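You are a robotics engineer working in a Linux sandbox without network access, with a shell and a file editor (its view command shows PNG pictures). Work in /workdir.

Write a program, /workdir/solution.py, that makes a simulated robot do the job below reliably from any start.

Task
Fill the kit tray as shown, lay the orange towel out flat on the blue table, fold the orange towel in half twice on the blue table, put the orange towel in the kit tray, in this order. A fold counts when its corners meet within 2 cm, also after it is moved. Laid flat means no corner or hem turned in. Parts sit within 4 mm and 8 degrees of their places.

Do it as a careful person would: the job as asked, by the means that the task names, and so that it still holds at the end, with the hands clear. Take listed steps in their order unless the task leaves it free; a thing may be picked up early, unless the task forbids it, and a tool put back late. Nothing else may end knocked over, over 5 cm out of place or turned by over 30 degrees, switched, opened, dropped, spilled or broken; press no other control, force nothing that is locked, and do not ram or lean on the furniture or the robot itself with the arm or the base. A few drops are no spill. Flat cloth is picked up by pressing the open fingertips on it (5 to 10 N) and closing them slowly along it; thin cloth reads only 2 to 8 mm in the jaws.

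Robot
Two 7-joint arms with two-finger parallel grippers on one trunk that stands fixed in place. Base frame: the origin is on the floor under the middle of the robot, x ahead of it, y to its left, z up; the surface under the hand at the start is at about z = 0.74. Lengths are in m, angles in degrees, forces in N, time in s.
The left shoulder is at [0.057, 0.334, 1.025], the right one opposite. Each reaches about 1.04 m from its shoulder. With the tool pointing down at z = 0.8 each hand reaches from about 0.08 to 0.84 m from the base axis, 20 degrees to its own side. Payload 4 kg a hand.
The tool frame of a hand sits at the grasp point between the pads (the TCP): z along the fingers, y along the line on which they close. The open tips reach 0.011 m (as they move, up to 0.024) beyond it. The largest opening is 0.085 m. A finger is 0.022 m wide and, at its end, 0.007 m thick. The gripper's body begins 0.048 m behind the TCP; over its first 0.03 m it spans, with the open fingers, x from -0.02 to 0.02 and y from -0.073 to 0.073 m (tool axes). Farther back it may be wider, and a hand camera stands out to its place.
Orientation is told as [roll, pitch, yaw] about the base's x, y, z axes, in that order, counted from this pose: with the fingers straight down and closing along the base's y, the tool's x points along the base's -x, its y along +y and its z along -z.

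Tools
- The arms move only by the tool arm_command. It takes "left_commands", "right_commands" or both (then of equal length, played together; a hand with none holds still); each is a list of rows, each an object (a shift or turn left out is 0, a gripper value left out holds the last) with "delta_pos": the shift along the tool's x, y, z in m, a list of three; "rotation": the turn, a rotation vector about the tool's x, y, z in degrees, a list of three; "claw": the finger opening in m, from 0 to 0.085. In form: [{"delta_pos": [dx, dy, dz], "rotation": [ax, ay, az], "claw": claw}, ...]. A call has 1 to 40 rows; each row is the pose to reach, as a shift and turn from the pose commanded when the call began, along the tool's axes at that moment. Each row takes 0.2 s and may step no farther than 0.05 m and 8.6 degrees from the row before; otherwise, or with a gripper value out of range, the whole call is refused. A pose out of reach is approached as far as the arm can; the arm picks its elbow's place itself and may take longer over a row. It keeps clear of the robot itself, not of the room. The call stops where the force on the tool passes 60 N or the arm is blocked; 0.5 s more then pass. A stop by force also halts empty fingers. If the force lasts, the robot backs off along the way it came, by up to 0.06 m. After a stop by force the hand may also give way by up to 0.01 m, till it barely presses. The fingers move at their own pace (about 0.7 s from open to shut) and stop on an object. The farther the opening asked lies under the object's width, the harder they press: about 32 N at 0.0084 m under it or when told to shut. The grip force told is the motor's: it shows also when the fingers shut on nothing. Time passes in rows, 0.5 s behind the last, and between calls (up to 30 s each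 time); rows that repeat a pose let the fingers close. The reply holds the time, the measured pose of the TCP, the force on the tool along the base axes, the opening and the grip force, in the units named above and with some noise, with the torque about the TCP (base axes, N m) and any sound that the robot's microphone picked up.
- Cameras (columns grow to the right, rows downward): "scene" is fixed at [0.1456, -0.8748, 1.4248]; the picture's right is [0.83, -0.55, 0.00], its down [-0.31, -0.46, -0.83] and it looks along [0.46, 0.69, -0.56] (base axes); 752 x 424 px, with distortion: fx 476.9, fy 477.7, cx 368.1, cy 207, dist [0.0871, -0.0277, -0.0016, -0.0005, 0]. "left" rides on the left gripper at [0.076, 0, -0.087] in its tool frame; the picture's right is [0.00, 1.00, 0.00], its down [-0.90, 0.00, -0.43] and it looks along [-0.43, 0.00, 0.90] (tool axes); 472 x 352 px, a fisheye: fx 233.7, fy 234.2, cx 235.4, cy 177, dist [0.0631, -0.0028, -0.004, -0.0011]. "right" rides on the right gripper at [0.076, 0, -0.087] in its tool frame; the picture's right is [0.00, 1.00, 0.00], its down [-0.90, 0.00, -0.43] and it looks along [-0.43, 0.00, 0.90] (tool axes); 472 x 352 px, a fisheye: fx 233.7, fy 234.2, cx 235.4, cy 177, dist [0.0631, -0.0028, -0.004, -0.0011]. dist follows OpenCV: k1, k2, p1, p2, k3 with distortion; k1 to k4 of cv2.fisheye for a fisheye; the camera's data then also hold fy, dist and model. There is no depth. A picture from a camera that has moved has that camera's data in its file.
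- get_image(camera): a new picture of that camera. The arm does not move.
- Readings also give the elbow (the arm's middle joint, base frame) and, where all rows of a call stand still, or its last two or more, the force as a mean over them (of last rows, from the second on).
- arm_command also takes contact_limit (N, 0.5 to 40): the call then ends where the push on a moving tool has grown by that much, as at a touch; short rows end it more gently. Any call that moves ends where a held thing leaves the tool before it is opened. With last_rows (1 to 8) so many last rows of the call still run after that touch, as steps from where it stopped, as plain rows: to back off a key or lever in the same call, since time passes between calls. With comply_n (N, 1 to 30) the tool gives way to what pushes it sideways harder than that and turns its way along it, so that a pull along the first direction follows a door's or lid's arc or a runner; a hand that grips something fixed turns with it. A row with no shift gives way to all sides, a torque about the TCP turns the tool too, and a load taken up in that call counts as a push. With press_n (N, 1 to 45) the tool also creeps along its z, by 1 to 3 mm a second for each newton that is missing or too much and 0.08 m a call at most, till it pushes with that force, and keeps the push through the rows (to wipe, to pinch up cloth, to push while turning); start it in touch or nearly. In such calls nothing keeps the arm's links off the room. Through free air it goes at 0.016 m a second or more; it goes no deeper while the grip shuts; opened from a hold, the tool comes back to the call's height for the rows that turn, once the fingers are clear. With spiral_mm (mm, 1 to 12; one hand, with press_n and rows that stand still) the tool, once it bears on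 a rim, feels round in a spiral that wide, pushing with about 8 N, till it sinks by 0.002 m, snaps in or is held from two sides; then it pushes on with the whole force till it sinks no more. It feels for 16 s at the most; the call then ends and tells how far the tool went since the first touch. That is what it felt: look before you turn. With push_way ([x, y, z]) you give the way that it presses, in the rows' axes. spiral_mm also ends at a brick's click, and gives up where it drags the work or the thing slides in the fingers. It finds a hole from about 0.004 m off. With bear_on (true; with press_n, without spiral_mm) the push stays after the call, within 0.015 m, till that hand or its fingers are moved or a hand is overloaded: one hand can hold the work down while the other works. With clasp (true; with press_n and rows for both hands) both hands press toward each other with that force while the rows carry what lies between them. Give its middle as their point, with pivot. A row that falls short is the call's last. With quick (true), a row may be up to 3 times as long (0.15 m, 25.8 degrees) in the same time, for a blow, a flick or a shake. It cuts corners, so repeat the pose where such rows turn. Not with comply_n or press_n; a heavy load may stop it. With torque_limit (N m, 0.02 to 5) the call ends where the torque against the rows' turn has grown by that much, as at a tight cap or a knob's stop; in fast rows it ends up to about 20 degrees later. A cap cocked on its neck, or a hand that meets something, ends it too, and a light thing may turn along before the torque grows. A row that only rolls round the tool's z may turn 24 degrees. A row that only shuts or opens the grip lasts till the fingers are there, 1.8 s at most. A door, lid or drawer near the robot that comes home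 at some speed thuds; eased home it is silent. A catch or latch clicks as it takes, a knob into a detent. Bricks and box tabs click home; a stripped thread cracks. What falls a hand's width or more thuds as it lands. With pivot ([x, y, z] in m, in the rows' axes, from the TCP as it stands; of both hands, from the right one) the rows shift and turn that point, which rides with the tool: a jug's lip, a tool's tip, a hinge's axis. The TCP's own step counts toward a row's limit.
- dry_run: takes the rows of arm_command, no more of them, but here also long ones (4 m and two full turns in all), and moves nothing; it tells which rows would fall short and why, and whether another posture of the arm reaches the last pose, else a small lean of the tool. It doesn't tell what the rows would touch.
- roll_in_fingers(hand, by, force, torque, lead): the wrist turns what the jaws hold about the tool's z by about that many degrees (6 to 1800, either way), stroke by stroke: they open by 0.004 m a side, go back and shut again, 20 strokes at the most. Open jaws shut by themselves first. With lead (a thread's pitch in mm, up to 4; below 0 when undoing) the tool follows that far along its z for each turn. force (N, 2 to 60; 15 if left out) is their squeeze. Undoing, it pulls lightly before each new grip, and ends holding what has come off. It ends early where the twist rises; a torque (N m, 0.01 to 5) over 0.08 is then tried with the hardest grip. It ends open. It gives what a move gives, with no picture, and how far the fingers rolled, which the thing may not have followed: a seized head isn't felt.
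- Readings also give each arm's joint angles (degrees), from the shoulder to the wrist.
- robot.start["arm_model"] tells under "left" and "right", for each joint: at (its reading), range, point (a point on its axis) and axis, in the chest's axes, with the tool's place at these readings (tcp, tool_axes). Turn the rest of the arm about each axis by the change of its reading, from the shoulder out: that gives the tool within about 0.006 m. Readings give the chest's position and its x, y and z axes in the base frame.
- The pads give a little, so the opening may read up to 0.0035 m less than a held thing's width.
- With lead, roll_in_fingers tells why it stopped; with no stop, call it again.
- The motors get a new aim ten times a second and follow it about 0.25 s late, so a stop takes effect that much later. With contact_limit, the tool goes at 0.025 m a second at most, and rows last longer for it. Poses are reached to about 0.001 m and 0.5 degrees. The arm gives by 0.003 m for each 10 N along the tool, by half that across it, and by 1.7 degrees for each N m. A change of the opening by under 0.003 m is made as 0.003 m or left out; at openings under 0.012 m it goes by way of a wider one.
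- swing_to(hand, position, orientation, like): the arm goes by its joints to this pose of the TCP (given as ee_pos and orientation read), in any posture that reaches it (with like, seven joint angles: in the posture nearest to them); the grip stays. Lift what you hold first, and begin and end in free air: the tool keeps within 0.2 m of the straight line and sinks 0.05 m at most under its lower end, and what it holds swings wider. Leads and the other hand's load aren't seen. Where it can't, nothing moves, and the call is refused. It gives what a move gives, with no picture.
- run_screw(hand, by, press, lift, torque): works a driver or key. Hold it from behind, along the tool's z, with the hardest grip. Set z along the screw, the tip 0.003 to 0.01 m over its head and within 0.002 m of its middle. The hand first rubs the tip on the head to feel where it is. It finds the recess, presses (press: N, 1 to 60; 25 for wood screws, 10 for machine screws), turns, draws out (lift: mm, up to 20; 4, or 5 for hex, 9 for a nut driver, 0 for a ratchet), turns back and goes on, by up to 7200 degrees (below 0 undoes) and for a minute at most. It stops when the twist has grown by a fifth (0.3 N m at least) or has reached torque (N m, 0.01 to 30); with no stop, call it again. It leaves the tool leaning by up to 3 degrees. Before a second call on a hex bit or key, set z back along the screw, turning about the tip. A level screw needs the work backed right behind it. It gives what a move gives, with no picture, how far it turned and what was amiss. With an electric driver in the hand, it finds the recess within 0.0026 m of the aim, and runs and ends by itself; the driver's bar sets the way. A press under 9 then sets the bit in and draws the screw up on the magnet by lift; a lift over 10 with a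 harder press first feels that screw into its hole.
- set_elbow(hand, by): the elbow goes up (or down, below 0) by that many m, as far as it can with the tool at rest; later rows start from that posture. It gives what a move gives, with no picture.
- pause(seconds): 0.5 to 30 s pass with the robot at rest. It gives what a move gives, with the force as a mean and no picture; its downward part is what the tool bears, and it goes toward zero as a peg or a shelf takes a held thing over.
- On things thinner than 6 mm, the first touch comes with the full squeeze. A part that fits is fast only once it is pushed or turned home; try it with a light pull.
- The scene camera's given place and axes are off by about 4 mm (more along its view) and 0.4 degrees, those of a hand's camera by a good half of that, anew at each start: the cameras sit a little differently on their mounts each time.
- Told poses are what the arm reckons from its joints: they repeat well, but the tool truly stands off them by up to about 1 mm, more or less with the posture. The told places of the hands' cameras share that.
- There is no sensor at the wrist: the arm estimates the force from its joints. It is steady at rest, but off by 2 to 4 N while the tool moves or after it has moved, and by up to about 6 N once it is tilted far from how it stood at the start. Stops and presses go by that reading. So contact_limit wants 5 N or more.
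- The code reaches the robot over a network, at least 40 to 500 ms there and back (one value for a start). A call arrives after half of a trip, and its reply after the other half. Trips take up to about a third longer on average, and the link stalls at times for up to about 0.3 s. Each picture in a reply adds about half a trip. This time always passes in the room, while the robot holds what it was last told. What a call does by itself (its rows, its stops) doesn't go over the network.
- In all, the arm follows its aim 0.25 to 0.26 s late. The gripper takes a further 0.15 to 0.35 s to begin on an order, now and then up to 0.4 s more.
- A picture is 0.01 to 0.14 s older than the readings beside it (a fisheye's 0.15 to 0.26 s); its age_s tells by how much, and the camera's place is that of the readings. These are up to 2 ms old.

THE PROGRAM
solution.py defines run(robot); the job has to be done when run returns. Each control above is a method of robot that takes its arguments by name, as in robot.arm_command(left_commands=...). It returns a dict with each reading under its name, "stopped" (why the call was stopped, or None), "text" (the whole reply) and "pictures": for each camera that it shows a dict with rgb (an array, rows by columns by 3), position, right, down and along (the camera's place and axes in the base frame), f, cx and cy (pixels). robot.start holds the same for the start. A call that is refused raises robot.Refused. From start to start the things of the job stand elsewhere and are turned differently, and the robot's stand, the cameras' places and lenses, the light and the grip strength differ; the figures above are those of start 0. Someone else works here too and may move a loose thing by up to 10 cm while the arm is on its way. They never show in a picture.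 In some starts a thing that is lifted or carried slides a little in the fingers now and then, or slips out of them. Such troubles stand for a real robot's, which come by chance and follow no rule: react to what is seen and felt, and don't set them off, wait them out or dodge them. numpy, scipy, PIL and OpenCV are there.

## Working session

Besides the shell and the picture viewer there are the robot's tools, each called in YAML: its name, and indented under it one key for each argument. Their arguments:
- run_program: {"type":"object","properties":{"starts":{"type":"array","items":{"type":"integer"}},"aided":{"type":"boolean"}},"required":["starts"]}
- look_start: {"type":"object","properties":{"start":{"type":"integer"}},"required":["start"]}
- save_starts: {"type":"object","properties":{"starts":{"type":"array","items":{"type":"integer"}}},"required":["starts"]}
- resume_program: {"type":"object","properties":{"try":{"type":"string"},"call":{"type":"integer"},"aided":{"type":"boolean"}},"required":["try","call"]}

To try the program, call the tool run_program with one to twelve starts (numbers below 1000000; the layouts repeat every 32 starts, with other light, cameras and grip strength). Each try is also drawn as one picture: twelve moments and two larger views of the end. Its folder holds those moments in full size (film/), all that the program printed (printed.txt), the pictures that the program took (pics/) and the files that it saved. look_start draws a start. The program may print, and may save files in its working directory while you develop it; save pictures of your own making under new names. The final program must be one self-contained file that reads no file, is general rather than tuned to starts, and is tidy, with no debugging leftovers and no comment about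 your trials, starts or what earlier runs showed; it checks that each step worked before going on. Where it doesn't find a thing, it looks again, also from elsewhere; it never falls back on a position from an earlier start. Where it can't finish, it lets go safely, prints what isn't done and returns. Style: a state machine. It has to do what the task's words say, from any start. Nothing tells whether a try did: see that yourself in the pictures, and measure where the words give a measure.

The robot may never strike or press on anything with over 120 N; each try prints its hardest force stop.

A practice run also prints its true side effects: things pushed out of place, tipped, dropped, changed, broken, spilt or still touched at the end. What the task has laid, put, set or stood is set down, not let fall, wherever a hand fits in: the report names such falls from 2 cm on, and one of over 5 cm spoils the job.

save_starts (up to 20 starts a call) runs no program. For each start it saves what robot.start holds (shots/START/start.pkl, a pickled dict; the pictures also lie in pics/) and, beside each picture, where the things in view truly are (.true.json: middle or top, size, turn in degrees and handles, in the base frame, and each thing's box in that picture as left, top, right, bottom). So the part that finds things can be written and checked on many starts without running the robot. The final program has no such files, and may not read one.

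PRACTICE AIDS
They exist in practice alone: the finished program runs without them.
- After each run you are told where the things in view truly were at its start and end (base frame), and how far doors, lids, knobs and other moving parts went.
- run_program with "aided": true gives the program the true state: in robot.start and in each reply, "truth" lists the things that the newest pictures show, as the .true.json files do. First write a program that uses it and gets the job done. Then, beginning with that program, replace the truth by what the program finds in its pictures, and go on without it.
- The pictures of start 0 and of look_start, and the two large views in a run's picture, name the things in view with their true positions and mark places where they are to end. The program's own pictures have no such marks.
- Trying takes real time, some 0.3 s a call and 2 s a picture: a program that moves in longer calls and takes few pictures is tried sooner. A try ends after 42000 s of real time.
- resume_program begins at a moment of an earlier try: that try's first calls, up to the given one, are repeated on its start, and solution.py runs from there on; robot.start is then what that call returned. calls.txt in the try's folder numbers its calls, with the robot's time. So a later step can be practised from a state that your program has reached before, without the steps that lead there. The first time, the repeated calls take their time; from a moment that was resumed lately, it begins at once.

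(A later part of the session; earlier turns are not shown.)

```bash
cd /workdir && cat src/a_motion.py src/e_towel.py
```

```text
import copy
import itertools
from dataclasses import dataclass, replace
from functools import cached_property, lru_cache

import cv2
import numpy as np
from scipy import ndimage
from scipy.optimize import least_squares
from scipy.sparse import csr_matrix
from scipy.sparse.csgraph import dijkstra
from scipy.spatial import cKDTree
from scipy.spatial.transform import Rotation

# ---------------------------------------------------------------- geometry

HANDS = ("left", "right")
SIDE = {"left": 1.0, "right": -1.0}
SHOULDER = {hand: np.array([0.057, 0.334 * SIDE[hand], 1.025]) for hand in HANDS}
UPPER_ARM, FOREARM, WRIST_BEHIND_TCP = 0.42, 0.314, 0.31
WRIST_REACH = 0.718
OPEN = 0.085
TABLE_Z = 0.74
UP = np.array([0.0, 0.0, 1.0])


class Setback(Exception):
    """A step did not work out; the state machine looks again and retries."""


def unit(angle):
    """The level unit vector with this azimuth (degrees)."""
    return np.array([np.cos(np.radians(angle)), np.sin(np.radians(angle)), 0.0])


def azimuth(v):
    return float(np.degrees(np.arctan2(v[1], v[0])))


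def wrap(angle, period=360.0):
    return (angle + period / 2) % period - period / 2


def at_height(p, z):
    return np.array([p[0], p[1], z])


def flat_distance(a, b):
    return float(np.hypot(a[0] - b[0], a[1] - b[1]))


def tip_length(width):
    """How far the fingertips stand beyond the TCP at this opening."""
    return np.sqrt(0.0575 ** 2 - (width / 2 - 0.0055) ** 2) - 0.033


def box_points(x, y, z, spacing=0.008):
    """Points that fill a box, given by its ranges."""
    ticks = [np.linspace(a, b, int(abs(b - a) / spacing) + 2) for a, b in (x, y, z)]
    return np.stack(np.meshgrid(*ticks), -1).reshape(-1, 3)


def finger_boxes(width):
    """The pads and links of both fingers in the tool frame."""
    tip, half = tip_length(width), width / 2
    pieces = [(0.011, half, half + 0.007, tip - 0.040, tip),
              (0.008, half, half + 0.012, tip - 0.040, tip - 0.007),
              (0.014, half, half + 0.016, tip - 0.046, tip - 0.038),
              (0.017, half, half + 0.034, tip - 0.070, tip - 0.046)]
    return [box_points((-x, x), (side * inner, side * outer), (back, front), 0.01)
            for x, inner, outer, back, front in pieces for side in (1, -1)]


@lru_cache
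def hand_points(width):
    """The whole hand with its camera and wrist, in the tool frame."""
    return np.vstack(finger_boxes(width) + [
        box_points((-0.020, 0.020), (-0.073, 0.073), (-0.078, -0.048), 0.016),
        box_points((-0.040, 0.040), (-0.045, 0.045), (-0.140, -0.078), 0.02),
        box_points((-0.062, 0.100), (-0.030, 0.030), (-0.140, -0.078), 0.02),
        box_points((-0.045, 0.045), (-0.045, 0.045), (-0.350, -0.140), 0.05)])


@dataclass(frozen=True)
class Pose:
    """A TCP pose. head: azimuth of the camera's side of the hand; tilt: how far the
    fingers point that way; roll: a turn about that level direction."""
    p: np.ndarray
    head: float
    tilt: float = 0.0
    roll: float = 0.0

    @cached_property
    def axes(self):
        turn = Rotation.from_euler("ZXY", [self.head + 180, -self.roll, self.tilt], degrees=True)
        return turn.as_matrix() * [-1, 1, -1]

    @classmethod
    def of_tips(cls, point, head, tilt=0.0, roll=0.0, width=0.0):
        """The pose that has the middle of the fingertips at the point."""
        pose = cls(np.asarray(point, float), head, tilt, roll)
        return pose.shifted(-pose.axes[:, 2] * tip_length(width))

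    @classmethod
    def of_camera(cls, point, head, tilt):
        """The pose that has the hand camera at the point; tilt 25 looks straight down."""
        pose = cls(np.asarray(point, float), head, tilt)
        return pose.shifted(-pose.axes @ [0.076, 0.0, -0.087])

    @classmethod
    def of_turn(cls, point, turn):
        """From the rotation that the robot's orientation readings describe."""
        yaw, roll, tilt = turn.as_euler("ZXY", degrees=True)
        return cls(np.asarray(point, float), wrap(yaw - 180), tilt, -roll)

    def leaning(self, toward, angle):
        """Swung about the shut fingertips, so that they point that much more toward an azimuth."""
        swing = Rotation.from_rotvec(angle * unit(toward - 90), degrees=True)
        return Pose.of_turn(self.tips() + swing.apply(self.p - self.tips()),
                            swing * Rotation.from_matrix(self.axes * [-1, 1, -1]))

    def tips(self, width=0.0):
        return self.p + self.axes[:, 2] * tip_length(width)

    def shifted(self, by):
        return replace(self, p=self.p + by)

    def raised_to(self, z):
        return replace(self, p=at_height(self.p, max(z, self.p[2])))


def wrist_turn(hand, pose):
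    """How far the hand is turned from the middle of its last joint's range."""
    return wrap(pose.head - azimuth(pose.p - SHOULDER[hand]))


def in_reach(hand, pose):
    """Whether the arm gets there with its elbow up and ahead of the shoulder."""
    wrist = pose.p - WRIST_BEHIND_TCP * pose.axes[:, 2] - SHOULDER[hand]
    return (0.28 < np.linalg.norm(wrist) < WRIST_REACH and abs(wrist_turn(hand, pose)) < 140
            and np.linalg.norm(wrist - UP * UPPER_ARM) > FOREARM + 0.03)


# ---------------------------------------------------------------- arms

class Arms:
    """Moves both arms through poses given in the base frame."""

    def __init__(self, robot):
        self.robot = robot
        self.reading = robot.pause(seconds=0.5)

    def pose(self, hand):
        turn = Rotation.from_euler("xyz", self.reading[hand + "_orientation"], degrees=True)
        return Pose.of_turn(self.reading[hand + "_ee_pos"], turn)

    def width(self, hand):
        return self.reading[hand + "_width"]

    def force(self, hand):
        return np.array(self.reading[hand + "_contact_force"])

    def follow(self, paths, step=0.045, claw=None, **options):
        """Takes each hand through its list of poses, in step with the other hand.
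        Returns why the move was stopped, or None."""
        rows = self._interpolate(paths, step)
        count = len(next(iter(rows.values())))
        for first in range(0, count, 40):
            commands = {hand + "_commands": self._relative(hand, poses[first:first + 40], claw)
                        for hand, poses in rows.items()}
            self.reading = self.robot.arm_command(**commands, **options)
            if self.reading["stopped"]:
                return self.reading["stopped"]
            if any(np.linalg.norm(self.pose(hand).p - poses[:first + 40][-1].p) > 0.02
                   for hand, poses in rows.items()):
                return "out of reach"
        return None

    def move(self, paths, **options):
        """As follow, for moves that have to arrive."""
        stopped = self.follow(paths, **options)
        if stopped:
            raise Setback(f"a move ended early ({stopped})")

    def stay(self, hands, claws, **options):
        """Rows without a shift, one for each finger opening (None keeps it)."""
        rows = [{} if claw is None else {"claw": float(claw)} for claw in claws]
        rows = [dict(row, delta_pos=[0.0, 0.0, 0.0]) for row in rows]
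        self.reading = self.robot.arm_command(**{hand + "_commands": rows for hand in hands}, **options)

    def work_one_finger(self, still, start, end, **options):
        """Changes the opening slowly, and shifts each hand so that the finger toward its azimuth stays put."""
        claws = np.linspace(start, end, int(abs(end - start) / 0.004) + 1)
        commands = {hand + "_commands": [
            {"claw": float(claw), "delta_pos": (unit(way) @ self.pose(hand).axes * (start - before) / 2).tolist()}
            for before, claw in zip([*claws, end], [*claws[1:], end, end])] for hand, way in still.items()}
        self.reading = self.robot.arm_command(**commands, **options)

    def is_twisted(self, hand):
        joints = self.reading[hand + "_joint angles"]
        return abs(joints[2]) > 60 or joints[1] < -10 or abs(joints[4]) > 100 or joints[3] < 0

    def unwind(self, hand, pose):
        """Goes to the pose by the joints, into the plain elbow-up posture."""
        like = [-azimuth(pose.p - SHOULDER[hand]), 15, 0, 95, 0, 50, 0]
        self.reading = self.robot.swing_to(hand=hand, position=pose.p.tolist(), like=like,
                                           orientation=[0.0, pose.tilt, wrap(pose.head + 180)])

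    def _interpolate(self, paths, step):
        def numbers(hand, pose):
            head = azimuth(pose.p - SHOULDER[hand]) + wrist_turn(hand, pose)
            return [*pose.p, head, pose.tilt, pose.roll]

        knots = np.array([[numbers(hand, pose) for pose in [self.pose(hand), *path]]
                          for hand, path in paths.items()])
        rows = []
        for a, b in zip(knots.swapaxes(0, 1), knots.swapaxes(0, 1)[1:]):
            shift = np.linalg.norm((b - a)[:, :3], axis=1).max()
            turn = np.linalg.norm((b - a)[:, 3:], axis=1).max()
            n = int(max(shift / step, turn / 7.0)) + 1
            rows += [a + (b - a) * (i + 1) / n for i in range(n)]
        return {hand: [Pose(row[k, :3], *row[k, 3:]) for row in rows] for k, hand in enumerate(paths)}

    def _relative(self, hand, poses, claw):
        start = self.pose(hand)
        back = start.axes.T
        grip = {} if claw is None else {"claw": float(claw)}
        return [{"delta_pos": (back @ (pose.p - start.p)).tolist(),
                 "rotation": Rotation.from_matrix(back @ pose.axes).as_rotvec(degrees=True).tolist(),
                 **grip} for pose in poses]



# ---------------------------------------------------------------- seeing the towel

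TOWEL_SIDE, LAYER = 0.35, 0.006


@dataclass(frozen=True)
class Corner:
    """A point of the towel's outline where two fairly straight edges meet."""
    index: int
    point: np.ndarray
    inward: float
    angle: float
    bluntness: float  # how far the cloth ends short of where the edges would meet
    waviness: float

    @property
    def doubt(self):
        """Small for a true corner that lies flat."""
        return abs(self.angle - 90) / 20 + self.bluntness / 0.008 + self.waviness / 0.002


class Towel:
    """The towel's outline on the table, counterclockwise in even steps."""
    STEP = 0.002

    def __init__(self, table, views, z=TABLE_Z + LAYER / 2):
        self.ahead, cell = table.ahead, 0.001
        grid = table.point(*np.mgrid[0.003:0.445:cell, table.right_end + 0.03:table.left_end:cell], z)
        redness = []
        for view in views:
            red, _, blue = cv2.split(view.rgb)
            ratio = view.sample((red - blue) / (red + blue + 0.1), grid)
            redness.append(np.where(view.labels_at(grid) == UNSEEN, np.nan, ratio))
        mask = largest_blob(ndimage.binary_opening(np.fmin.reduce(redness) > 0.1, iterations=2))
        self.area = ndimage.binary_fill_holes(mask).sum() * cell ** 2
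        if self.area < 0.008:
            raise Setback("the towel is not in sight")
        contours, _ = cv2.findContours(np.uint8(mask), cv2.RETR_EXTERNAL, cv2.CHAIN_APPROX_NONE)
        columns, rows = contours[0][:, 0].T
        line = ndimage.gaussian_filter1d(grid[rows, columns], 1.5, axis=0, mode="wrap")
        run = np.r_[0, np.cumsum(np.linalg.norm(np.diff(line, axis=0), axis=1))]
        self.outline = np.stack([np.interp(np.arange(0, run[-1], self.STEP), run, v) for v in line.T], 1)

    def stretch(self, index, start, end):
        """The outline between two distances from one of its points."""
        steps = np.linspace(start, end, round(abs(end - start) / self.STEP) + 1) / self.STEP
        return self.outline[(index + np.round(steps).astype(int)) % len(self.outline)]

    def index_near(self, point):
        return np.linalg.norm((self.outline - point)[:, :2], axis=1).argmin()

    def edge_near(self, point):
        return at_height(self.stretch(self.index_near(point), -0.012, 0.012).mean(0), TABLE_Z)

    def corner_near(self, point):
        return min((corner.point for corner in self.corners), key=lambda corner: flat_distance(corner, point))

    @cached_property
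    def corners(self):
        before, after = (np.roll(self.outline, by, axis=0) - self.outline for by in (14, -14))
        bend = np.degrees(np.arctan2(np.cross(after, before)[:, 2], (after * before).sum(1))) % 360
        sharpest = (bend == ndimage.minimum_filter1d(bend, 25, mode="wrap")) & (bend < 150)
        return [self._corner(index) for index in np.flatnonzero(sharpest)]

    def _corner(self, index):
        legs = [self.stretch(index, 0.012 * way, 0.056 * way) for way in (1, -1)]
        ways = [azimuth(leg[-8:].mean(0) - leg[:8].mean(0)) for leg in legs]
        normals = np.array([unit(ways[0] - 90), unit(ways[1] + 90)])
        angle = (ways[1] - ways[0]) % 360
        inward = ways[0] + angle / 2
        offsets = [leg @ normal for leg, normal in zip(legs, normals)]
        meeting = np.linalg.lstsq(normals, np.mean(offsets, axis=1), rcond=None)[0]
        tip = self.outline[index]
        bluntness = flat_distance(meeting, tip)
        point = meeting if bluntness < 0.008 else tip - 0.004 * unit(inward)
        return Corner(index, at_height(point, TABLE_Z), wrap(inward), angle, bluntness, np.std(offsets, axis=1).max())

    @cached_property
    def box(self):
        """The corners of the smallest rectangle round the towel: near left, near right, far right, far left."""
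        points = np.array([at_height(p, TABLE_Z) for p in cv2.boxPoints(cv2.minAreaRect(np.float32(self.outline[:, :2])))])
        return points[np.argsort([(azimuth(p - points.mean(0)) - self.ahead - 90) % 360 for p in points])]

    @property
    def size(self):
        """Along the table and across it."""
        return flat_distance(*self.box[:2]), flat_distance(*self.box[1:3])

    @cached_property
    def outermost(self):
        """The corners nearest to those of the box."""
        return [self._corner(self.index_near(point)) for point in self.box]

    @property
    def is_flat(self):
        tips = self.outline[[corner.index for corner in self.outermost]]
        sides, diagonals = (np.linalg.norm(tips - np.roll(tips, by, axis=0), axis=1) for by in (1, 2))
        log("FLAT?", np.int32(sides * 1e3), np.int32(diagonals[:2] * 1e3), np.round([c.doubt for c in self.outermost], 1))
        return (self.area > 0.95 * TOWEL_SIDE ** 2 and sides.min() > 0.93 * TOWEL_SIDE
                and diagonals.min() > 1.35 * TOWEL_SIDE and max(corner.doubt for corner in self.outermost) < 1.9)

    def hem_doubt(self, first, second):
        """Small where the outline from one corner on to the other looks like one whole hem."""
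        length = (second.index - first.index) % len(self.outline) * self.STEP
        return (first.doubt + second.doubt + min(abs(length - TOWEL_SIDE + 0.005) / 0.02, 4)
                + max(0.0, flat_distance(first.point, second.point) - TOWEL_SIDE - 0.01) / 0.02)


# ---------------------------------------------------------------- planning the towel's moves

@dataclass(frozen=True)
class Pinch:
    """Fingers astride the towel's edge: one on the table beside it, the other on the cloth."""
    hand: str
    edge: np.ndarray
    inward: float
    head: float
    opening: float = 0.048
    gap: float = 0.008  # between the outer finger and the edge
    slope: float = 3.0  # of the line from the outer fingertip up to the inner one

    @classmethod
    def of_corner(cls, hand, corner):
        return cls(hand, corner.point, corner.inward, wrap(corner.inward + 90 * SIDE[hand]))

    @property
    def middle(self):
        return at_height(self.edge, TABLE_Z) + (self.opening / 2 - self.gap) * unit(self.inward)

    @cached_property
    def pose(self):
        """With the lowest edge of the fingertips on the table; None if it is out of reach."""
        roll = self.slope * np.sign(wrap(self.inward - self.head))
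        for tilt in (0, 6, 12, -12, 18, 24, -24, 30, 36, 42):
            lowest = 0.011 * (np.sin(np.radians(abs(tilt))) * UP + np.clip(tilt / 30, -0.6, 0.6) * unit(self.head))
            lowest += np.sin(np.radians(self.slope)) * (self.opening / 2 + 0.007) * UP
            pose = Pose.of_tips(self.middle + lowest, self.head, tilt, roll, self.opening)
            if in_reach(self.hand, pose) and in_reach(self.hand, pose.shifted(0.1 * UP)):
                return pose
        return None

    def on_top(self):
        """Both fingers on the cloth, which takes up the top layer alone."""
        return replace(self, opening=0.04, gap=-0.018, slope=0.0)

    def is_possible(self, terrain):
        if not self.pose:
            return False
        points = self.pose.p + hand_points(self.opening) @ self.pose.axes.T
        return terrain.overlap(points, 0.004) < 0.006


def reaching(hand, tips, head):
    """The pose with the shut fingertips at a point, leaning no more than the arm's reach asks.
    A plain tilt is preferred, as it keeps both fingertips level."""
    upright, away = Pose.of_tips(tips, wrap(head)), azimuth(tips - SHOULDER[hand])
    for lean in sorted(range(-60, 104, 4), key=abs):
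        for pose in upright.leaning(head, np.clip(lean, -32, 32)), upright.leaning(away, lean / 1.5):
            if in_reach(hand, pose):
                return pose
    raise Setback(f"the {hand} hand cannot take the towel there")


def plan_hem(towel, terrain):
    """Pinches for the two corners most likely to end one hem, or None."""
    options = []
    for first, second in itertools.permutations(towel.corners, 2):
        inward = wrap(azimuth(second.point - first.point) + 90 - towel.ahead)
        is_near = abs(inward) < 90
        doubt = towel.hem_doubt(first, second)
        pinches = [Pinch.of_corner(*choice) for choice in zip(HANDS, (first, second) if is_near else (second, first))]
        if (doubt < 9 and abs(wrap(inward, 180)) < 50 and flat_distance(first.point, second.point) > 0.22
                and all(pinch.is_possible(terrain) for pinch in pinches)):
            options.append((doubt, pinches, is_near))
    log("HEM", sorted((round(float(o[0]), 1), bool(o[2])) for o in options)[:2])
    return min(options, key=lambda option: option[0])[1] if options else None


def plan_single_pinch(towel, terrain):
    """A pinch of the clearest corner that a hand gets at, or else of the middle."""
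    middle = Corner(0, towel.outline.mean(0), towel.ahead + 90, 180, 0, 0)
    for corner in [*sorted(towel.corners, key=lambda corner: corner.doubt), middle]:
        hands = sorted(HANDS, key=lambda hand: flat_distance(corner.point, SHOULDER[hand]))
        for hand in hands:
            bearing = azimuth(corner.point - SHOULDER[hand])
            pinch = Pinch(hand, corner.point, corner.inward, bearing + wrap(corner.inward + 90 - bearing, 180))
            if pinch.is_possible(terrain):
                return pinch
    raise Setback("no hand gets at the towel")
```

```bash
cd /workdir && grep -n "SETBACK" runs/036_start11/log.txt | head -3; n=$(grep -n "SETBACK" runs/036_start11/log.txt | head -1 | cut -d: -f1); sed -n "$((n-14)),$((n+8))p" runs/036_start11/log.txt | cut -c1-260
```

```text
307:SETBACK a move ended early (stopped in row 3 (left hand): the force on the tool changed by as much as was asked; the commanded pose now lies on the row's line, as far along as the tool got)
574:SETBACK a move ended early (out of reach)
595:SETBACK a move ended early (out of reach)
   #189 pic right
   #190 400.8 r [0.5554, 0.0428, 0.94] [0.0, -5.3, -100.9] F [0.2, -0.4, 1.0] w 0.0851 0.1 q [30, 54, -24, 45, 22, 89, 32]  
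   #191 401.6 r [0.5555, 0.043, 0.94] [0.0, -5.3, -101.0] F [0.2, -0.1, 0.5] w 0.0851 0.0 q [30, 54, -24, 45, 22, 89, 31]  
   #192 pic right
PART scent close [-1.8 -3.4 -4.5] lean 90/90 
PLAN left <0.545 0.012 0.768 h-85 t-35 r0> <0.532 0.008 0.766 h-34 t55 r0> 4.885095268269231 False
STATE pick_part
   #193 407.4 r [0.3708, -0.7782, 1.0374] [0.1, 14.8, 125.2] F [-0.7, 0.0, 1.5] w 0.0851 0.0 q [-47, 23, 13, 82, -7, 61, 6]  
   #194 413.7 l [0.5443, 0.012, 0.8007] [-0.1, -35.0, 95.6] F [0.3, 0.5, 1.4] w 0.0514 0.0 q [50, 74, 21, 34, 4, 99, 45]  
   #195 414.4 l [0.5443, 0.0125, 0.8007] [-0.1, -34.9, 95.6] F [0.2, 0.9, 0.8] w 0.0514 0.0 q [50, 74, 21, 34, 4, 99, 45]  
   #196 pic left
PART scent again q0.60 [ 0.1  5.8 -4.5] lean 90/90 
   #197 415.6 l [0.5462, 0.0215, 0.7931] [0.0, -35.1, 95.5] F [0.3, 0.5, 2.7] w 0.0437 0.0 q [49, 73, 21, 36, 5, 97, 45]  
   #198 417.2 l [0.5491, 0.0194, 0.7874] [-1.1, -34.9, 96.1] F [-0.7, 0.8, 1.5] w 0.044 0.0 q [50, 74, 22, 37, 3, 96, 45] {'contact_limit': 12} ["stopped in row 3 (left hand): the force on the tool changed by as much as was asked; the commanded pose now lies o
SETBACK a move ended early (stopped in row 3 (left hand): the force on the tool changed by as much as was asked; the commanded pose now lies on the row's line, as far along as the tool got)
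STATE recover
   #199 418.5 l [0.5496, 0.0201, 0.9302] [-1.1, -34.7, 96.1] F [0.1, 1.9, -0.2] w 0.0437 0.1 q [48, 66, 23, 27, 6, 112, 51]  
   #200 419.3 r [0.371, -0.7778, 1.0376] [0.1, 14.8, 125.3] F [-0.5, 0.1, 1.1] w 0.0851 0.1 q [-47, 22, 13, 82, -7, 61, 6]  
   #201 424.7 l [0.3667, 0.7768, 1.0408] [0.0, 15.0, -124.9] F [0.2, 1.4, 1.2] w 0.0437 0.0 q [-20, 29, 58, 84, -31, 67, 25]  
STATE survey
   #202 428.6 l [0.5366, 0.3548, 1.0781] [0.0, 12.0, -177.4] F [-0.3, 2.0, 1.8] w 0.0847 0.1 q [29, 16, 44, 86, -14, 70, 13]  
   #202 428.6 r [0.5478, -0.387, 1.0786] [0.0, 12.1, 174.0] F [0.6, -1.1, -0.1] w 0.0851 0.1 q [-12, 16, -6, 83, 2, 69, -1]  
   #203 429.4 l [0.5364, 0.3552, 1.0782] [0.0, 12.0, -177.4] F [-0.3, 2.1, 1.8] w 0.0847 0.1 q [29, 16, 44, 86, -14, 70, 13]  
```

```bash
cd /workdir && n=$(grep -n "SETBACK" runs/036_start8/log.txt | head -1 | cut -d: -f1); sed -n "$((n-22)),$((n+14))p" runs/036_start8/log.txt | cut -c1-330
```

```text
STATE pick_part
   #67 136.6 l [0.3664, 0.7761, 1.0399] [0.1, 15.3, -125.2] F [-0.3, -1.8, -0.8] w 0.0852 0.1 q [-41, 22, 22, 83, -11, 61, 10]  
   #68 144.3 r [0.4285, 0.3501, 0.8677] [-0.1, 20.1, -119.9] F [-0.9, -0.1, -1.5] w 0.0621 0.1 q [-107, -64, -136, 44, -45, 63, 18]  
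   #69 145.9 r [0.4285, 0.3498, 0.8664] [-0.1, 20.1, -119.9] F [0.1, -0.1, -1.3] w 0.0621 0.2 q [-107, -64, -136, 44, -45, 63, 18]  
   #70 pic right
PART rain  again q0.76 [ 0.3 -0.7  0. ] lean 0/0 
   #71 147.3 r [0.429, 0.3482, 0.8583] [-0.1, 20.1, -119.9] F [0.6, 0.1, -0.8] w 0.054 0.1 q [-107, -64, -137, 46, -46, 62, 19]  
   #72 150.5 r [0.4286, 0.3476, 0.7931] [0.3, 20.0, -120.2] F [1.8, -0.3, -0.2] w 0.054 0.0 q [-106, -68, -139, 49, -46, 54, 20] {'contact_limit': 12} 
   #73 152.6 r [0.4286, 0.3475, 0.7935] [0.4, 20.0, -120.1] F [1.7, -0.1, -0.4] w 0.0309 34.5 q [-106, -68, -139, 49, -46, 54, 20]  
STATE carry_part
CARRY 51 [0.011 0.011 0.011 0.011 0.011 0.011 0.011 0.016 0.011 0.011 0.011 0.011 0.011 0.051 0.051 0.016 0.047]
   #74 161.3 r [0.6216, -0.2639, 0.8243] [-0.3, 19.8, -99.9] F [0.7, 0.4, -2.5] w 0.0309 34.5 q [-163, -53, -137, 82, -58, 70, 123]  
   #75 165.1 r [0.6916, -0.4052, 0.8401] [0.0, 19.9, -92.2] F [0.5, 0.0, -1.3] w 0.0309 34.6 q [-175, -78, -91, 51, -95, 110, 131]  ['right hand out of reach, approached as far as the arm can: row 14 (row 14: joint 1 at its end (1 is at the shoulder); short by 0.015 m and 2.0 degrees)']
STATE insert_part
   #76 165.9 r [0.6917, -0.4054, 0.8406] [0.1, 19.9, -92.2] F [0.5, -0.1, -1.2] w 0.0309 34.7 q [-175, -78, -91, 51, -95, 110, 131]  
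   #77 pic right
TRAY share 0.24 [1.5 0.2] 0.1
PART rain  held [-0.2 -0.2  0.5] lean 0/0 
   #78 167.2 r [0.6934, -0.4026, 0.8409] [0.1, 19.9, -91.3] F [0.0, -0.1, -0.2] w 0.0309 35.3 q [-175, -79, -90, 50, -97, 111, 131]  ['right hand out of reach, approached as far as the arm can: row 1 (row 1: joint 1 at its end (1 is at the shoulder); short by 0.012 m and 2.0 degrees)']
   #79 168.5 r [0.6966, -0.4007, 0.839] [0.1, 19.9, -90.9] F [-1.5, 0.3, -1.7] w 0.0309 34.5 q [-176, -79, -90, 49, -97, 111, 130] {'contact_limit': 7} ['right hand out of reach, approached as far as the arm can: row 3 (row 3: joint 1 at its end (1 is at the shoulder); short by 0.004 m and 0.0 degrees)']
DEPTH 37.8
DEPTH 37.8
SETBACK the rain repellent bottle does not go into its pocket
STATE recover
   #80 169.7 r [0.6957, -0.3985, 0.8479] [-0.1, 19.4, -90.4] F [-0.1, 0.0, -0.2] w 0.0309 35.0 q [-175, -79, -89, 48, -97, 111, 130]  ['right hand out of reach, approached as far as the arm can: row 1 (row 1: joint 1 at its end (1 is at the shoulder); short by 0.006 m and 0.0 degrees)']
   #81 171.9 r [0.6965, -0.3987, 0.8237] [0.0, 19.6, -90.6] F [0.0, -0.8, 0.1] w 0.0309 34.4 q [-175, -79, -94, 50, -94, 108, 132] {'contact_limit': 7} ["stopped in row 8 (right hand): the force on the tool changed by as much as was asked; the commanded pose now lies on the row's line, as far along as the tool got"]
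   #82 173.3 r [0.6965, -0.3987, 0.8237] [0.0, 19.6, -90.6] F [0.1, -0.8, -0.1] w 0.0363 0.0 q [-175, -79, -94, 50, -94, 108, 132]  
   #83 174.2 l [0.3664, 0.7757, 1.04] [0.1, 15.3, -125.2] F [0.3, -2.2, 1.4] w 0.0852 0.0 q [-41, 22, 22, 83, -11, 61, 10]  
   #84 175.5 r [0.6943, -0.3975, 0.8705] [0.2, 19.5, -90.6] F [-0.3, 0.3, -0.8] w 0.0363 0.0 q [-176, -80, -79, 48, -106, 118, 128]  ['right hand out of reach, approached as far as the arm can: row 2 (row 2: joint 1, 6 at its end (1 is at the shoulder); short by 0.024 m and 0.0 degrees)']
   #85 176.4 r [0.6928, -0.3958, 0.8993] [0.7, 19.4, -90.4] F [0.1, 0.2, -0.9] w 0.0363 0.2 q [-176, -77, -81, 47, -102, 118, 128]  ['right hand out of reach, approached as far as the arm can: row 1 (row 1: joint 1, 6 at its end (1 is at the shoulder); short by 0.01 m and 0.0 degrees)']
SETBACK a move ended early (out of reach)
STATE recover
   #86 177.3 l [0.3664, 0.7757, 1.04] [0.1, 15.3, -125.2] F [-2.0, 1.5, 0.4] w 0.0852 0.2 q [-41, 22, 22, 83, -11, 61, 10]  
   #87 178.1 r [0.6911, -0.3948, 0.9193] [1.1, 19.2, -90.3] F [-0.3, -0.9, -0.2] w 0.0363 0.1 q [-175, -74, -83, 47, -100, 118, 127]  ['right hand out of reach, approached as far as the arm can: row 1 (row 1: joint 1, 6 at its end (1 is at the shoulder); short by 0.011 m and 0.0 degrees)']
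   #88 181.2 r [0.5356, -0.5744, 0.9791] [1.1, 16.9, -159.5] F [-0.9, -0.7, -1.2] w 0.0363 0.0 q [-175, -56, -87, 86, -73, 97, 102]  ['right hand out of reach, approached as far as the arm can: row 12 (row 12: joint 1 at its end (1 is at the shoulder); short by 0.025 m and 7.0 degrees)']
SETBACK a move ended early (out of reach)
STATE recover
```

```bash
cd /workdir && n=$(grep -n "SETBACK" runs/036_start8/log.txt | head -1 | cut -d: -f1); sed -n "$((n-40)),$((n-22))p" runs/036_start8/log.txt | cut -c1-200; grep -n "TRAY\|PLAN\|SETBACK" runs/036_start11/log.txt | cut -c1-160 | head -50
```

```text
   #57 117.1 l [0.5404, 0.0984, 1.079] [0.0, 11.9, 176.1] F [0.6, -1.6, -0.7] w 0.0852 0.1 q [25, 23, -6, 73, 8, 74, -28]  
   #58 118.0 l [0.5404, 0.0982, 1.0791] [0.0, 12.0, 176.1] F [0.7, -1.6, -0.9] w 0.0852 0.1 q [25, 23, -6, 73, 8, 74, -28]  
   #59 pic left
TRAY share 0.89 [1.5 0.2] 0.1
PART rain  survey [0.3 2.8 0. ] lean 0/0 
PART scent survey [0.2 2.6 0. ] lean 0/0 
PART wax p survey [-1.  2.  0.] lean 0/0 
PART appli survey [2.3 2.5 0. ] lean 0/0 yaw -1
STATE choose_move
   #60 124.1 r [0.3643, -0.7765, 1.0396] [0.1, 14.8, 124.7] F [0.4, 0.1, -0.9] w 0.0852 0.0 q [-84, 28, -45, 81, 25, 65, -18]  
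   #61 126.6 l [0.4633, 0.325, 0.9402] [0.3, -5.1, 137.8] F [1.5, 0.2, -0.1] w 0.0852 0.1 q [-4, 23, -10, 99, 8, 63, 34]  
   #62 127.5 l [0.4636, 0.3247, 0.9406] [0.2, -5.1, 137.8] F [1.4, 0.1, -0.1] w 0.0852 0.1 q [-4, 23, -10, 99, 8, 63, 34]  
   #63 pic left
   #64 131.4 l [0.459, 0.3869, 0.9403] [0.0, -5.1, -131.8] F [0.7, -1.2, 1.0] w 0.0852 0.0 q [-3, 22, 10, 100, -8, 63, -31]  
   #65 132.2 l [0.4592, 0.3868, 0.9403] [0.0, -5.1, -131.9] F [0.8, -1.2, 1.1] w 0.0852 0.1 q [-3, 22, 10, 100, -8, 63, -31]  
   #66 pic left
PART rain  close [-0.2  1.9  0. ] lean 0/0 
PLAN right <0.428 0.350 0.794 h60 t20 r0> <0.704 -0.398 0.802 h90 t20 r0> 1.4116025753031642 True
STATE pick_part
20:TRAY share 1.00 [-0.2 -0.7] -0.2
31:TRAY share 1.00 [ 0.4 -0.4] -0.2
46:PLAN right <0.476 0.159 0.817 h45 t10 r0> <0.751 -0.298 0.825 h-0 t10 r0> 0.1658937526718982 True
62:TRAY share 0.88 [-0.7 -0.7] -0.3
88:TRAY share 0.91 [ 0.3 -0.2] -0.3
102:PLAN left <0.720 0.434 0.795 h15 t0 r0> <0.496 -0.002 0.795 h-37 t0 r0> 1.9722369612971602 False
128:PLAN right <0.496 -0.003 0.794 h30 t10 r0> <0.752 -0.347 0.802 h60 t10 r0> 0.9728982036980556 True
143:TRAY share 0.18 [ 0.3 -0.2] -0.3
169:TRAY share 0.85 [ 0.2 -0.5] -0.0
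183:PLAN left <0.624 0.462 0.795 h15 t0 r0> <0.496 -0.002 0.795 h-37 t0 r0> 2.183978867180411 False
210:PLAN right <0.495 -0.003 0.795 h30 t10 r0> <0.753 -0.387 0.803 h75 t10 r0> 1.1876561823830214 True
225:TRAY share 0.36 [ 0.2 -0.5] -0.0
242:PLAN right <0.765 -0.381 0.801 h-60 t10 r0> <0.752 -0.388 0.809 h75 t10 r0> 2.5456713761649836 True
257:TRAY share 0.43 [-0.2 -1.9] -0.6
273:PLAN right <0.730 -0.435 0.796 h-23 t0 r0> <0.545 0.017 0.766 h-86 t0 r0> 1.8375786135613448 False
298:PLAN left <0.545 0.012 0.768 h-85 t-35 r0> <0.532 0.008 0.766 h-34 t55 r0> 4.885095268269231 False
307:SETBACK a move ended early (stopped in row 3 (left hand): the force on the tool changed by as much as was asked; the commanded pose now lies on the row's li
322:TRAY share 0.00 [ 1.1 -0.9] -0.4
335:PLAN left <0.549 -0.015 0.774 h-85 t-25 r0> <0.494 -0.258 0.795 h-84 t65 r0> 5.441150586838697 False
362:PLAN right <0.494 -0.275 0.795 h15 t0 r0> <0.670 -0.125 0.803 h69 t0 r0> 0.2089966801657295 True
377:TRAY share 0.35 [ 1.1 -0.9] -0.4
404:TRAY share 0.82 [ 2.9 -0.7] 0.2
416:PLAN right <0.519 0.338 0.787 h60 t30 r0> <0.652 -0.174 0.795 h24 t30 r0> 1.9779408224381982 True
433:TRAY share 0.38 [ 2.9 -0.7] 0.2
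459:TRAY share 0.71 [2.7 0.6] 0.6
471:PLAN right <0.516 0.248 0.793 h44 t10 r0> <0.637 -0.226 0.801 h70 t10 r0> 0.45545145778406015 True
487:TRAY share 0.38 [2.7 0.6] 0.6
574:SETBACK a move ended early (out of reach)
595:SETBACK a move ended early (out of reach)
616:SETBACK a move ended early (out of reach)
637:SETBACK a move ended early (out of reach)
658:SETBACK a move ended early (out of reach)
679:SETBACK a move ended early (out of reach)
700:SETBACK a move ended early (out of reach)
721:SETBACK a move ended early (out of reach)
742:SETBACK a move ended early (out of reach)
763:SETBACK a move ended early (out of reach)
```

```bash
cd /workdir && cat src/d_plan.py; ls runs/036_start11 runs/036_start11/film | head -40
```

```text
# ---------------------------------------------------------------- planning the parts' moves

class Terrain:
    """The heights of all that stands on the table."""
    CELL, CORNER, SHAPE = 0.002, np.array([-0.2, -1.0]), (450, 1000)
    CROWDING = ((0.0, np.inf), (0.002, 4.0), (0.004, 2.2), (0.008, 1.2), (0.014, 0.5))  # gap, cost

    def __init__(self, table, tray, parts, heaps):
        self.table = table
        x, y = np.indices(self.SHAPE) * self.CELL + self.CORNER[:, None, None]
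        behind, beside = x - Table.FREE_DEPTH, y - table.coordinates(tray.origin)[1]
        card = np.clip(2.5 * behind, 0, 0.27) * (beside < 0.29)
        carton = 0.125 * (behind > 0.06) * (beside < 0.64)
        covered = cv2.fillPoly(np.zeros(self.SHAPE, np.uint8), [self._cells(heap)[:, ::-1] for heap in heaps], 1)
        depth = cv2.distanceTransform(covered, cv2.DIST_L2, 3) * self.CELL
        heap = covered * np.minimum(0.02 + 0.8 * depth, 0.08)
        heights = np.maximum(tray.surface_z(table.point(x, y)), TABLE_Z + np.max([card, carton, heap], axis=0))
        for part in parts:
            for solid in (part.place(part.kind.body), part.place(part.kind.cap)):
                tiers = np.zeros(self.SHAPE)
                for level in np.unique(solid[:, 2].round(3)):
                    convex_fill(tiers, self._cells(solid[solid[:, 2] > level - 0.001])[:, ::-1], level)
                heights = np.maximum(heights, tiers)
        self._swollen = {0: np.float32(heights)}

    def _cells(self, points):
        cells = (np.stack(self.table.coordinates(points), -1) - self.CORNER) / self.CELL
        return np.clip(np.round(cells), 0, np.subtract(self.SHAPE, 1)).astype(np.int32)

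    def height(self, points, margin):
        """The greatest height within the margin around each point."""
        reach = round(margin / self.CELL)
        if reach not in self._swollen:
            disc = cv2.getStructuringElement(cv2.MORPH_ELLIPSE, (2 * reach + 1,) * 2)
            self._swollen[reach] = cv2.dilate(self._swollen[0], disc)
        cells = self._cells(points)
        return self._swollen[reach][cells[..., 0], cells[..., 1]]

    def overlap(self, points, margin):
        """How far the points would have to rise to be clear."""
        return (self.height(points, margin) - points[:, 2]).max()

    def awkwardness(self, hand, pose, opening):
        """The cost of lowering the hand into this pose; infinite where it can't be done."""
        if not (in_reach(hand, pose) and in_reach(hand, pose.shifted(0.1 * UP))):
            return np.inf
        points = pose.p + hand_points(opening) @ pose.axes.T
        crowding = next((cost for margin, cost in self.CROWDING if self.overlap(points, margin) > -0.002), 0.0)
        return crowding + (pose.tilt / 35) ** 2 + (wrist_turn(hand, pose) / 110) ** 2

    def free_spots(self, radius):
        spots = self.table.point(*np.mgrid[0.07:0.34:0.025, -0.9:0.9:0.025]).reshape(-1, 3)
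        return spots[self.table.carries(spots, 0.06) & (self.height(spots, radius) < TABLE_Z + 0.002)]


@dataclass(frozen=True)
class Grasp:
    """A way to hold a part: the hand's pose with the part where it now is."""
    hand: str
    pose: Pose
    part: Part
    play: float = 0.022  # how much wider than the part the fingers open
    cost: float = 0.0

    @property
    def span(self):
        across_width = abs(self.part.axes[:, 0] @ self.pose.axes[:, 1]) > 0.7
        return self.part.kind.width if across_width else self.part.kind.length

    @property
    def opening(self):
        return self.span + self.play

    def is_held_at(self, width):
        return abs(width - self.span + self.part.kind.give) < 0.004

    def carried_to(self, pose):
        """Where the part is once the hand has gone to that pose."""
        turn = pose.axes @ self.pose.axes.T
        return Part(self.part.kind, pose.p + turn @ (self.part.middle - self.pose.p), turn @ self.part.axes)

    def pitch(self):
        """How far the part leans toward the camera; as much more tilt stands it up."""
        axis = self.part.axes[:, 2]
        return np.degrees(np.arctan2(axis @ unit(self.pose.head), axis[2]))

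    def setting_on(self, spot, head, tilt):
        """The pose that rests the part on the spot."""
        pose = Pose(self.pose.p, head, tilt)
        part = self.carried_to(pose)
        return pose.shifted(spot - at_height(part.middle, part.points[:, 2].min()))


@dataclass(frozen=True)
class Transfer:
    grasp: Grasp
    place: Pose
    cost: float
    into_pocket: bool = False


POCKET_PLAY = 0.004  # how far the fingers must at least open among the seated parts
NUDGE_OPENING = 0.008
LEAST_TILT, MOST_TILT = -36, 66


def grasps_of(part, terrain):
    kind = part.kind
    if abs(part.lean - 90) < 75:
        heads, tilts = azimuth(part.axes[:, 2]) + np.array([0, 180]), (-35, -25, 0, 15, 30, 45, 55, 62)
        levels = kind.grip_height, kind.height / 2, 0.014
    else:
        heads = azimuth(part.axes[:, 0]) + np.arange(0, 360, 15 if kind.is_round else 90)
        tilts = (0, 10, 20, 30, 40, 50, 60) if part.lean < 90 else (-35, -28, 0, 25, 55, 62)
        levels = [kind.grip_height if part.lean < 90 else kind.height - kind.grip_height]
    bites = [bite for bite in (0.015, 0.009, 0.003) if bite + kind.height - kind.grip_height > 0.010]

    def ways(hand, head, tilt, level, bite):
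        for play in (0.022, 0.009):
            pose = Pose.of_tips(part.place(UP * level), wrap(head), tilt, width=kind.width)
            grasp = Grasp(hand, pose.shifted(bite * pose.axes[:, 2]), part, play)
            cost = terrain.awkwardness(hand, grasp.pose, grasp.opening)
            if cost < np.inf and not part.contains_any(grasp.pose.p + hand_points(grasp.opening) @ pose.axes.T):
                yield replace(grasp, cost=cost + 100 * (0.015 - bite) + 150 * (0.022 - play))

    found = [cheapest(ways(*way)) for way in itertools.product(HANDS, heads, tilts, levels, bites)]
    return sorted(filter(None, found), key=lambda grasp: grasp.cost)


def cheapest(options):
    return min((o for o in options if o and o.cost < np.inf), key=lambda o: o.cost, default=None)


def unlike(grasps):
    """The cheapest of the grasps that hold the part the same way."""
    kept = {}
    for grasp in grasps:
        depth = round(np.linalg.norm(grasp.pose.p - grasp.part.place(np.zeros(3))), 3)
        kept.setdefault((grasp.hand, grasp.span, depth, round(grasp.pose.tilt + grasp.pitch())), grasp)
    return list(kept.values())


def plan_insertion(grasps, tray, terrain):
    def options(grasp):
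        kind, tilt = grasp.part.kind, grasp.pose.tilt + grasp.pitch()
        squared = 0 if grasp.span == kind.width else 90
        for turn in range(0, 360, 15 if kind.is_round else 180) if LEAST_TILT < tilt < MOST_TILT else ():
            place = grasp.setting_on(tray.pocket(kind), wrap(tray.ahead + squared + turn), tilt)
            cost = terrain.awkwardness(grasp.hand, place, grasp.span + POCKET_PLAY)
            yield Transfer(grasp, place, grasp.cost + cost, into_pocket=True)

    return cheapest(option for grasp in unlike(grasps) for option in options(grasp))


def plan_set_down(grasp, tilt, spots, terrain, turns=range(-120, 121, 30)):
    """The best way to rest the part, with the hand at this tilt, on the first spot that allows it."""
    for spot in spots if LEAST_TILT < tilt < MOST_TILT else ():
        places = [grasp.setting_on(spot, azimuth(spot - SHOULDER[grasp.hand]) + turn, tilt) for turn in turns]
        best = cheapest(Transfer(grasp, place, grasp.cost + terrain.awkwardness(grasp.hand, place, grasp.opening))
                        for place in places)
        if best:
            return best
    return None


def nearest(spots, point, count):
    return spots[np.argsort(np.linalg.norm(spots - point, axis=1))[:count]]


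def plan_handover(grasps, tray, terrain):
    """Moves the part to a spot from where a hand can take it on to its pocket."""
    part = grasps[0].part
    spots = terrain.free_spots(part.kind.length / 2 + 0.035)
    stretch = [np.linalg.norm((spots - SHOULDER[hand])[:, :2], axis=1) for hand in HANDS]
    spots = spots[np.argsort(np.max(stretch, axis=0))[:24:4]]
    options = []
    for grasp, spot in itertools.product(unlike(grasps)[:3], spots):
        for turns in [range(-120, 121, 30)] if part.kind.is_round else [(-30,), (30,), (90,)]:
            first = plan_set_down(grasp, grasp.pose.tilt + grasp.pitch(), [spot], terrain, turns)
            second = first and plan_insertion(grasps_of(grasp.carried_to(first.place), terrain), tray, terrain)
            if second:
                options.append(replace(first, cost=first.cost + second.cost))
        if len(options) >= 3:
            break
    return cheapest(options)


def plan_righting(grasps, terrain):
    """Stands a fallen part up, or else lays it so that this can be done next."""
    part = grasps[0].part
    spots = terrain.free_spots(0.06)
    handy = nearest(spots, terrain.table.point(0.12, 0.0), 12)
    choices = np.vstack([nearest(spots, part.middle, 6), handy])
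    if part.lean > 135:
        return cheapest(plan_set_down(grasp, grasp.pose.tilt + by, choices, terrain)
                        for grasp in unlike(grasps) for by in (90, -90))
    standing = cheapest(plan_set_down(grasp, grasp.pose.tilt + grasp.pitch(), choices, terrain) for grasp in grasps)
    return standing or cheapest(
        plan_set_down(grasp, grasp.pose.tilt + grasp.pitch() - 90 * np.sign(grasp.pitch()), handy, terrain,
                      (-30, 0, 30) if grasp.pitch() < 0 else (-120, 120)) for grasp in grasps)


def plan_transfer(part, tray, terrain):
    """The next move on the part's way into its pocket, or None."""
    grasps = grasps_of(part, terrain)
    if not grasps:
        return None
    if part.lean > 15:
        return plan_righting(grasps, terrain)
    direct = plan_insertion(grasps, tray, terrain)
    if direct and direct.cost < 3:
        return direct
    handover = plan_handover(grasps, tray, terrain)
    return cheapest([direct, handover and replace(handover, cost=handover.cost + 1)])


def plan_nudge(part, terrain):
    """Rolls or slides a hemmed-in part toward open ground, under the fingertips."""
    rolls = part.kind.is_round and abs(part.lean - 90) < 30
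    ways = azimuth(part.axes[:, 2]) + np.array([90, -90]) if rolls else np.arange(0, 360, 45)
    crest = at_height(part.middle, part.points[:, 2].max())
    handy = terrain.table.point(0.15, 0.0)
    options = []
    for way, hand, turn, tilt, lead in itertools.product(ways, HANDS, (0, 90, 180, 270), (0, 15, 30), (-0.006, 0.003)):
        if terrain.overlap(part.points + 0.012 * unit(way), 0.0) > 0.006:
            continue
        hemmed = np.mean(terrain.height(part.points + 0.02 * unit(way), 0.02) > part.points[:, 2].min() + 0.008)
        start = Pose.of_tips(crest + lead * unit(way), wrap(way + turn), tilt, width=NUDGE_OPENING)
        end = start.shifted((0.018 - 2 * lead) * unit(way))
        cost = sum(terrain.awkwardness(hand, pose, NUDGE_OPENING) for pose in (start, end))
        cost += 40 * hemmed + 100 * flat_distance(part.middle + 0.01 * unit(way), handy) + 100 * lead
        options.append(Transfer(Grasp(hand, start, part), end, cost))
    return cheapest(options)


def lowest_route(start, goal, hand, tilt, radius, terrain):
    """A way over the table that goes round things rather than over them."""
    table = terrain.table
    spots = table.point(*np.mgrid[0:0.47:0.01, -0.9:0.9:0.01])
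    stretch = np.linalg.norm((spots - SHOULDER[hand])[..., :2], axis=-1)
    ends = [flat_distance(end, SHOULDER[hand]) for end in (start, goal)]
    closest, farthest = min(0.3 + WRIST_BEHIND_TCP * np.sin(np.radians(tilt)), *ends), max(0.68, *ends)
    toll = (1 + 150 * (terrain.height(spots, radius) - TABLE_Z) + 3 * ~table.carries(spots, 0.06)
            + 10 * ~table.carries(spots, 0.025) + 100 * ((stretch < closest) | (stretch > farthest))).ravel()
    spots = spots.reshape(-1, 3)
    a, b = cKDTree(spots).query_pairs(0.023, output_type="ndarray").T
    roads = csr_matrix(((toll[a] + toll[b]) * np.linalg.norm(spots[a] - spots[b], axis=1), (a, b)), (len(spots),) * 2)
    first, last = (np.linalg.norm((spots - end)[:, :2], axis=1).argmin() for end in (start, goal))
    _, onward = dijkstra(roads, directed=False, indices=last, return_predecessors=True)
    route = [first]
    while route[-1] != last:
        route.append(onward[route[-1]])
    return np.vstack([at_height(start, TABLE_Z), spots[route[1:-1]], at_height(goal, TABLE_Z)])


def carry_path(grasp, start, end, terrain, clearance=0.011):
    """Poses that take the part from above one pose to above the other, close over what is below it."""
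    hand, kind = grasp.hand, grasp.part.kind
    route = lowest_route(start.p, end.p, hand, max(start.tilt, end.tilt), kind.length / 2 + 0.02, terrain)
    travelled = np.r_[0, np.cumsum(np.linalg.norm(np.diff(route, axis=0), axis=1) + 1e-6)]
    turns = wrist_turn(hand, start), wrist_turn(hand, end)
    count = int(max(travelled[-1] / 0.018, np.hypot(turns[1] - turns[0], end.tilt - start.tilt) / 5)) + 2
    poses, heights = [], []
    for share in np.linspace(0, 1, count):
        p = np.array([np.interp(share * travelled[-1], travelled, column) for column in route.T])
        for easing in np.linspace(1, 0, 21):
            head = azimuth(p - SHOULDER[hand]) + easing * np.interp(share, (0, 1), turns)
            pose = Pose(at_height(p, start.p[2] + 0.04), head, np.interp(share, (0, 1), (start.tilt, end.tilt)))
            if in_reach(hand, pose):
                break
        load = np.vstack([pose.p + hand_points(grasp.span) @ pose.axes.T, grasp.carried_to(pose).points])
        poses.append(pose)
        rise = terrain.overlap(load, 0.008)
        hurdle = load[:, 2].min() + rise - TABLE_Z
        heights.append(pose.p[2] + rise + clearance + min(0.2 * hurdle, 0.008))
    heights = ndimage.maximum_filter1d(heights, 3)
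    return [replace(pose, p=at_height(pose.p, z)) for pose, z in zip(poses, heights)]

runs/036_start11:
calls.txt
film
film.png
log.txt
pics
printed.txt
solution.py
views.pkl

runs/036_start11/film:
00_0s.png
01_42s.png
02_84s.png
03_122s.png
04_177s.png
05_257s.png
06_338s.png
07_467s.png
08_651s.png
09_807s.png
10_950s.png
11_1086s.png
```

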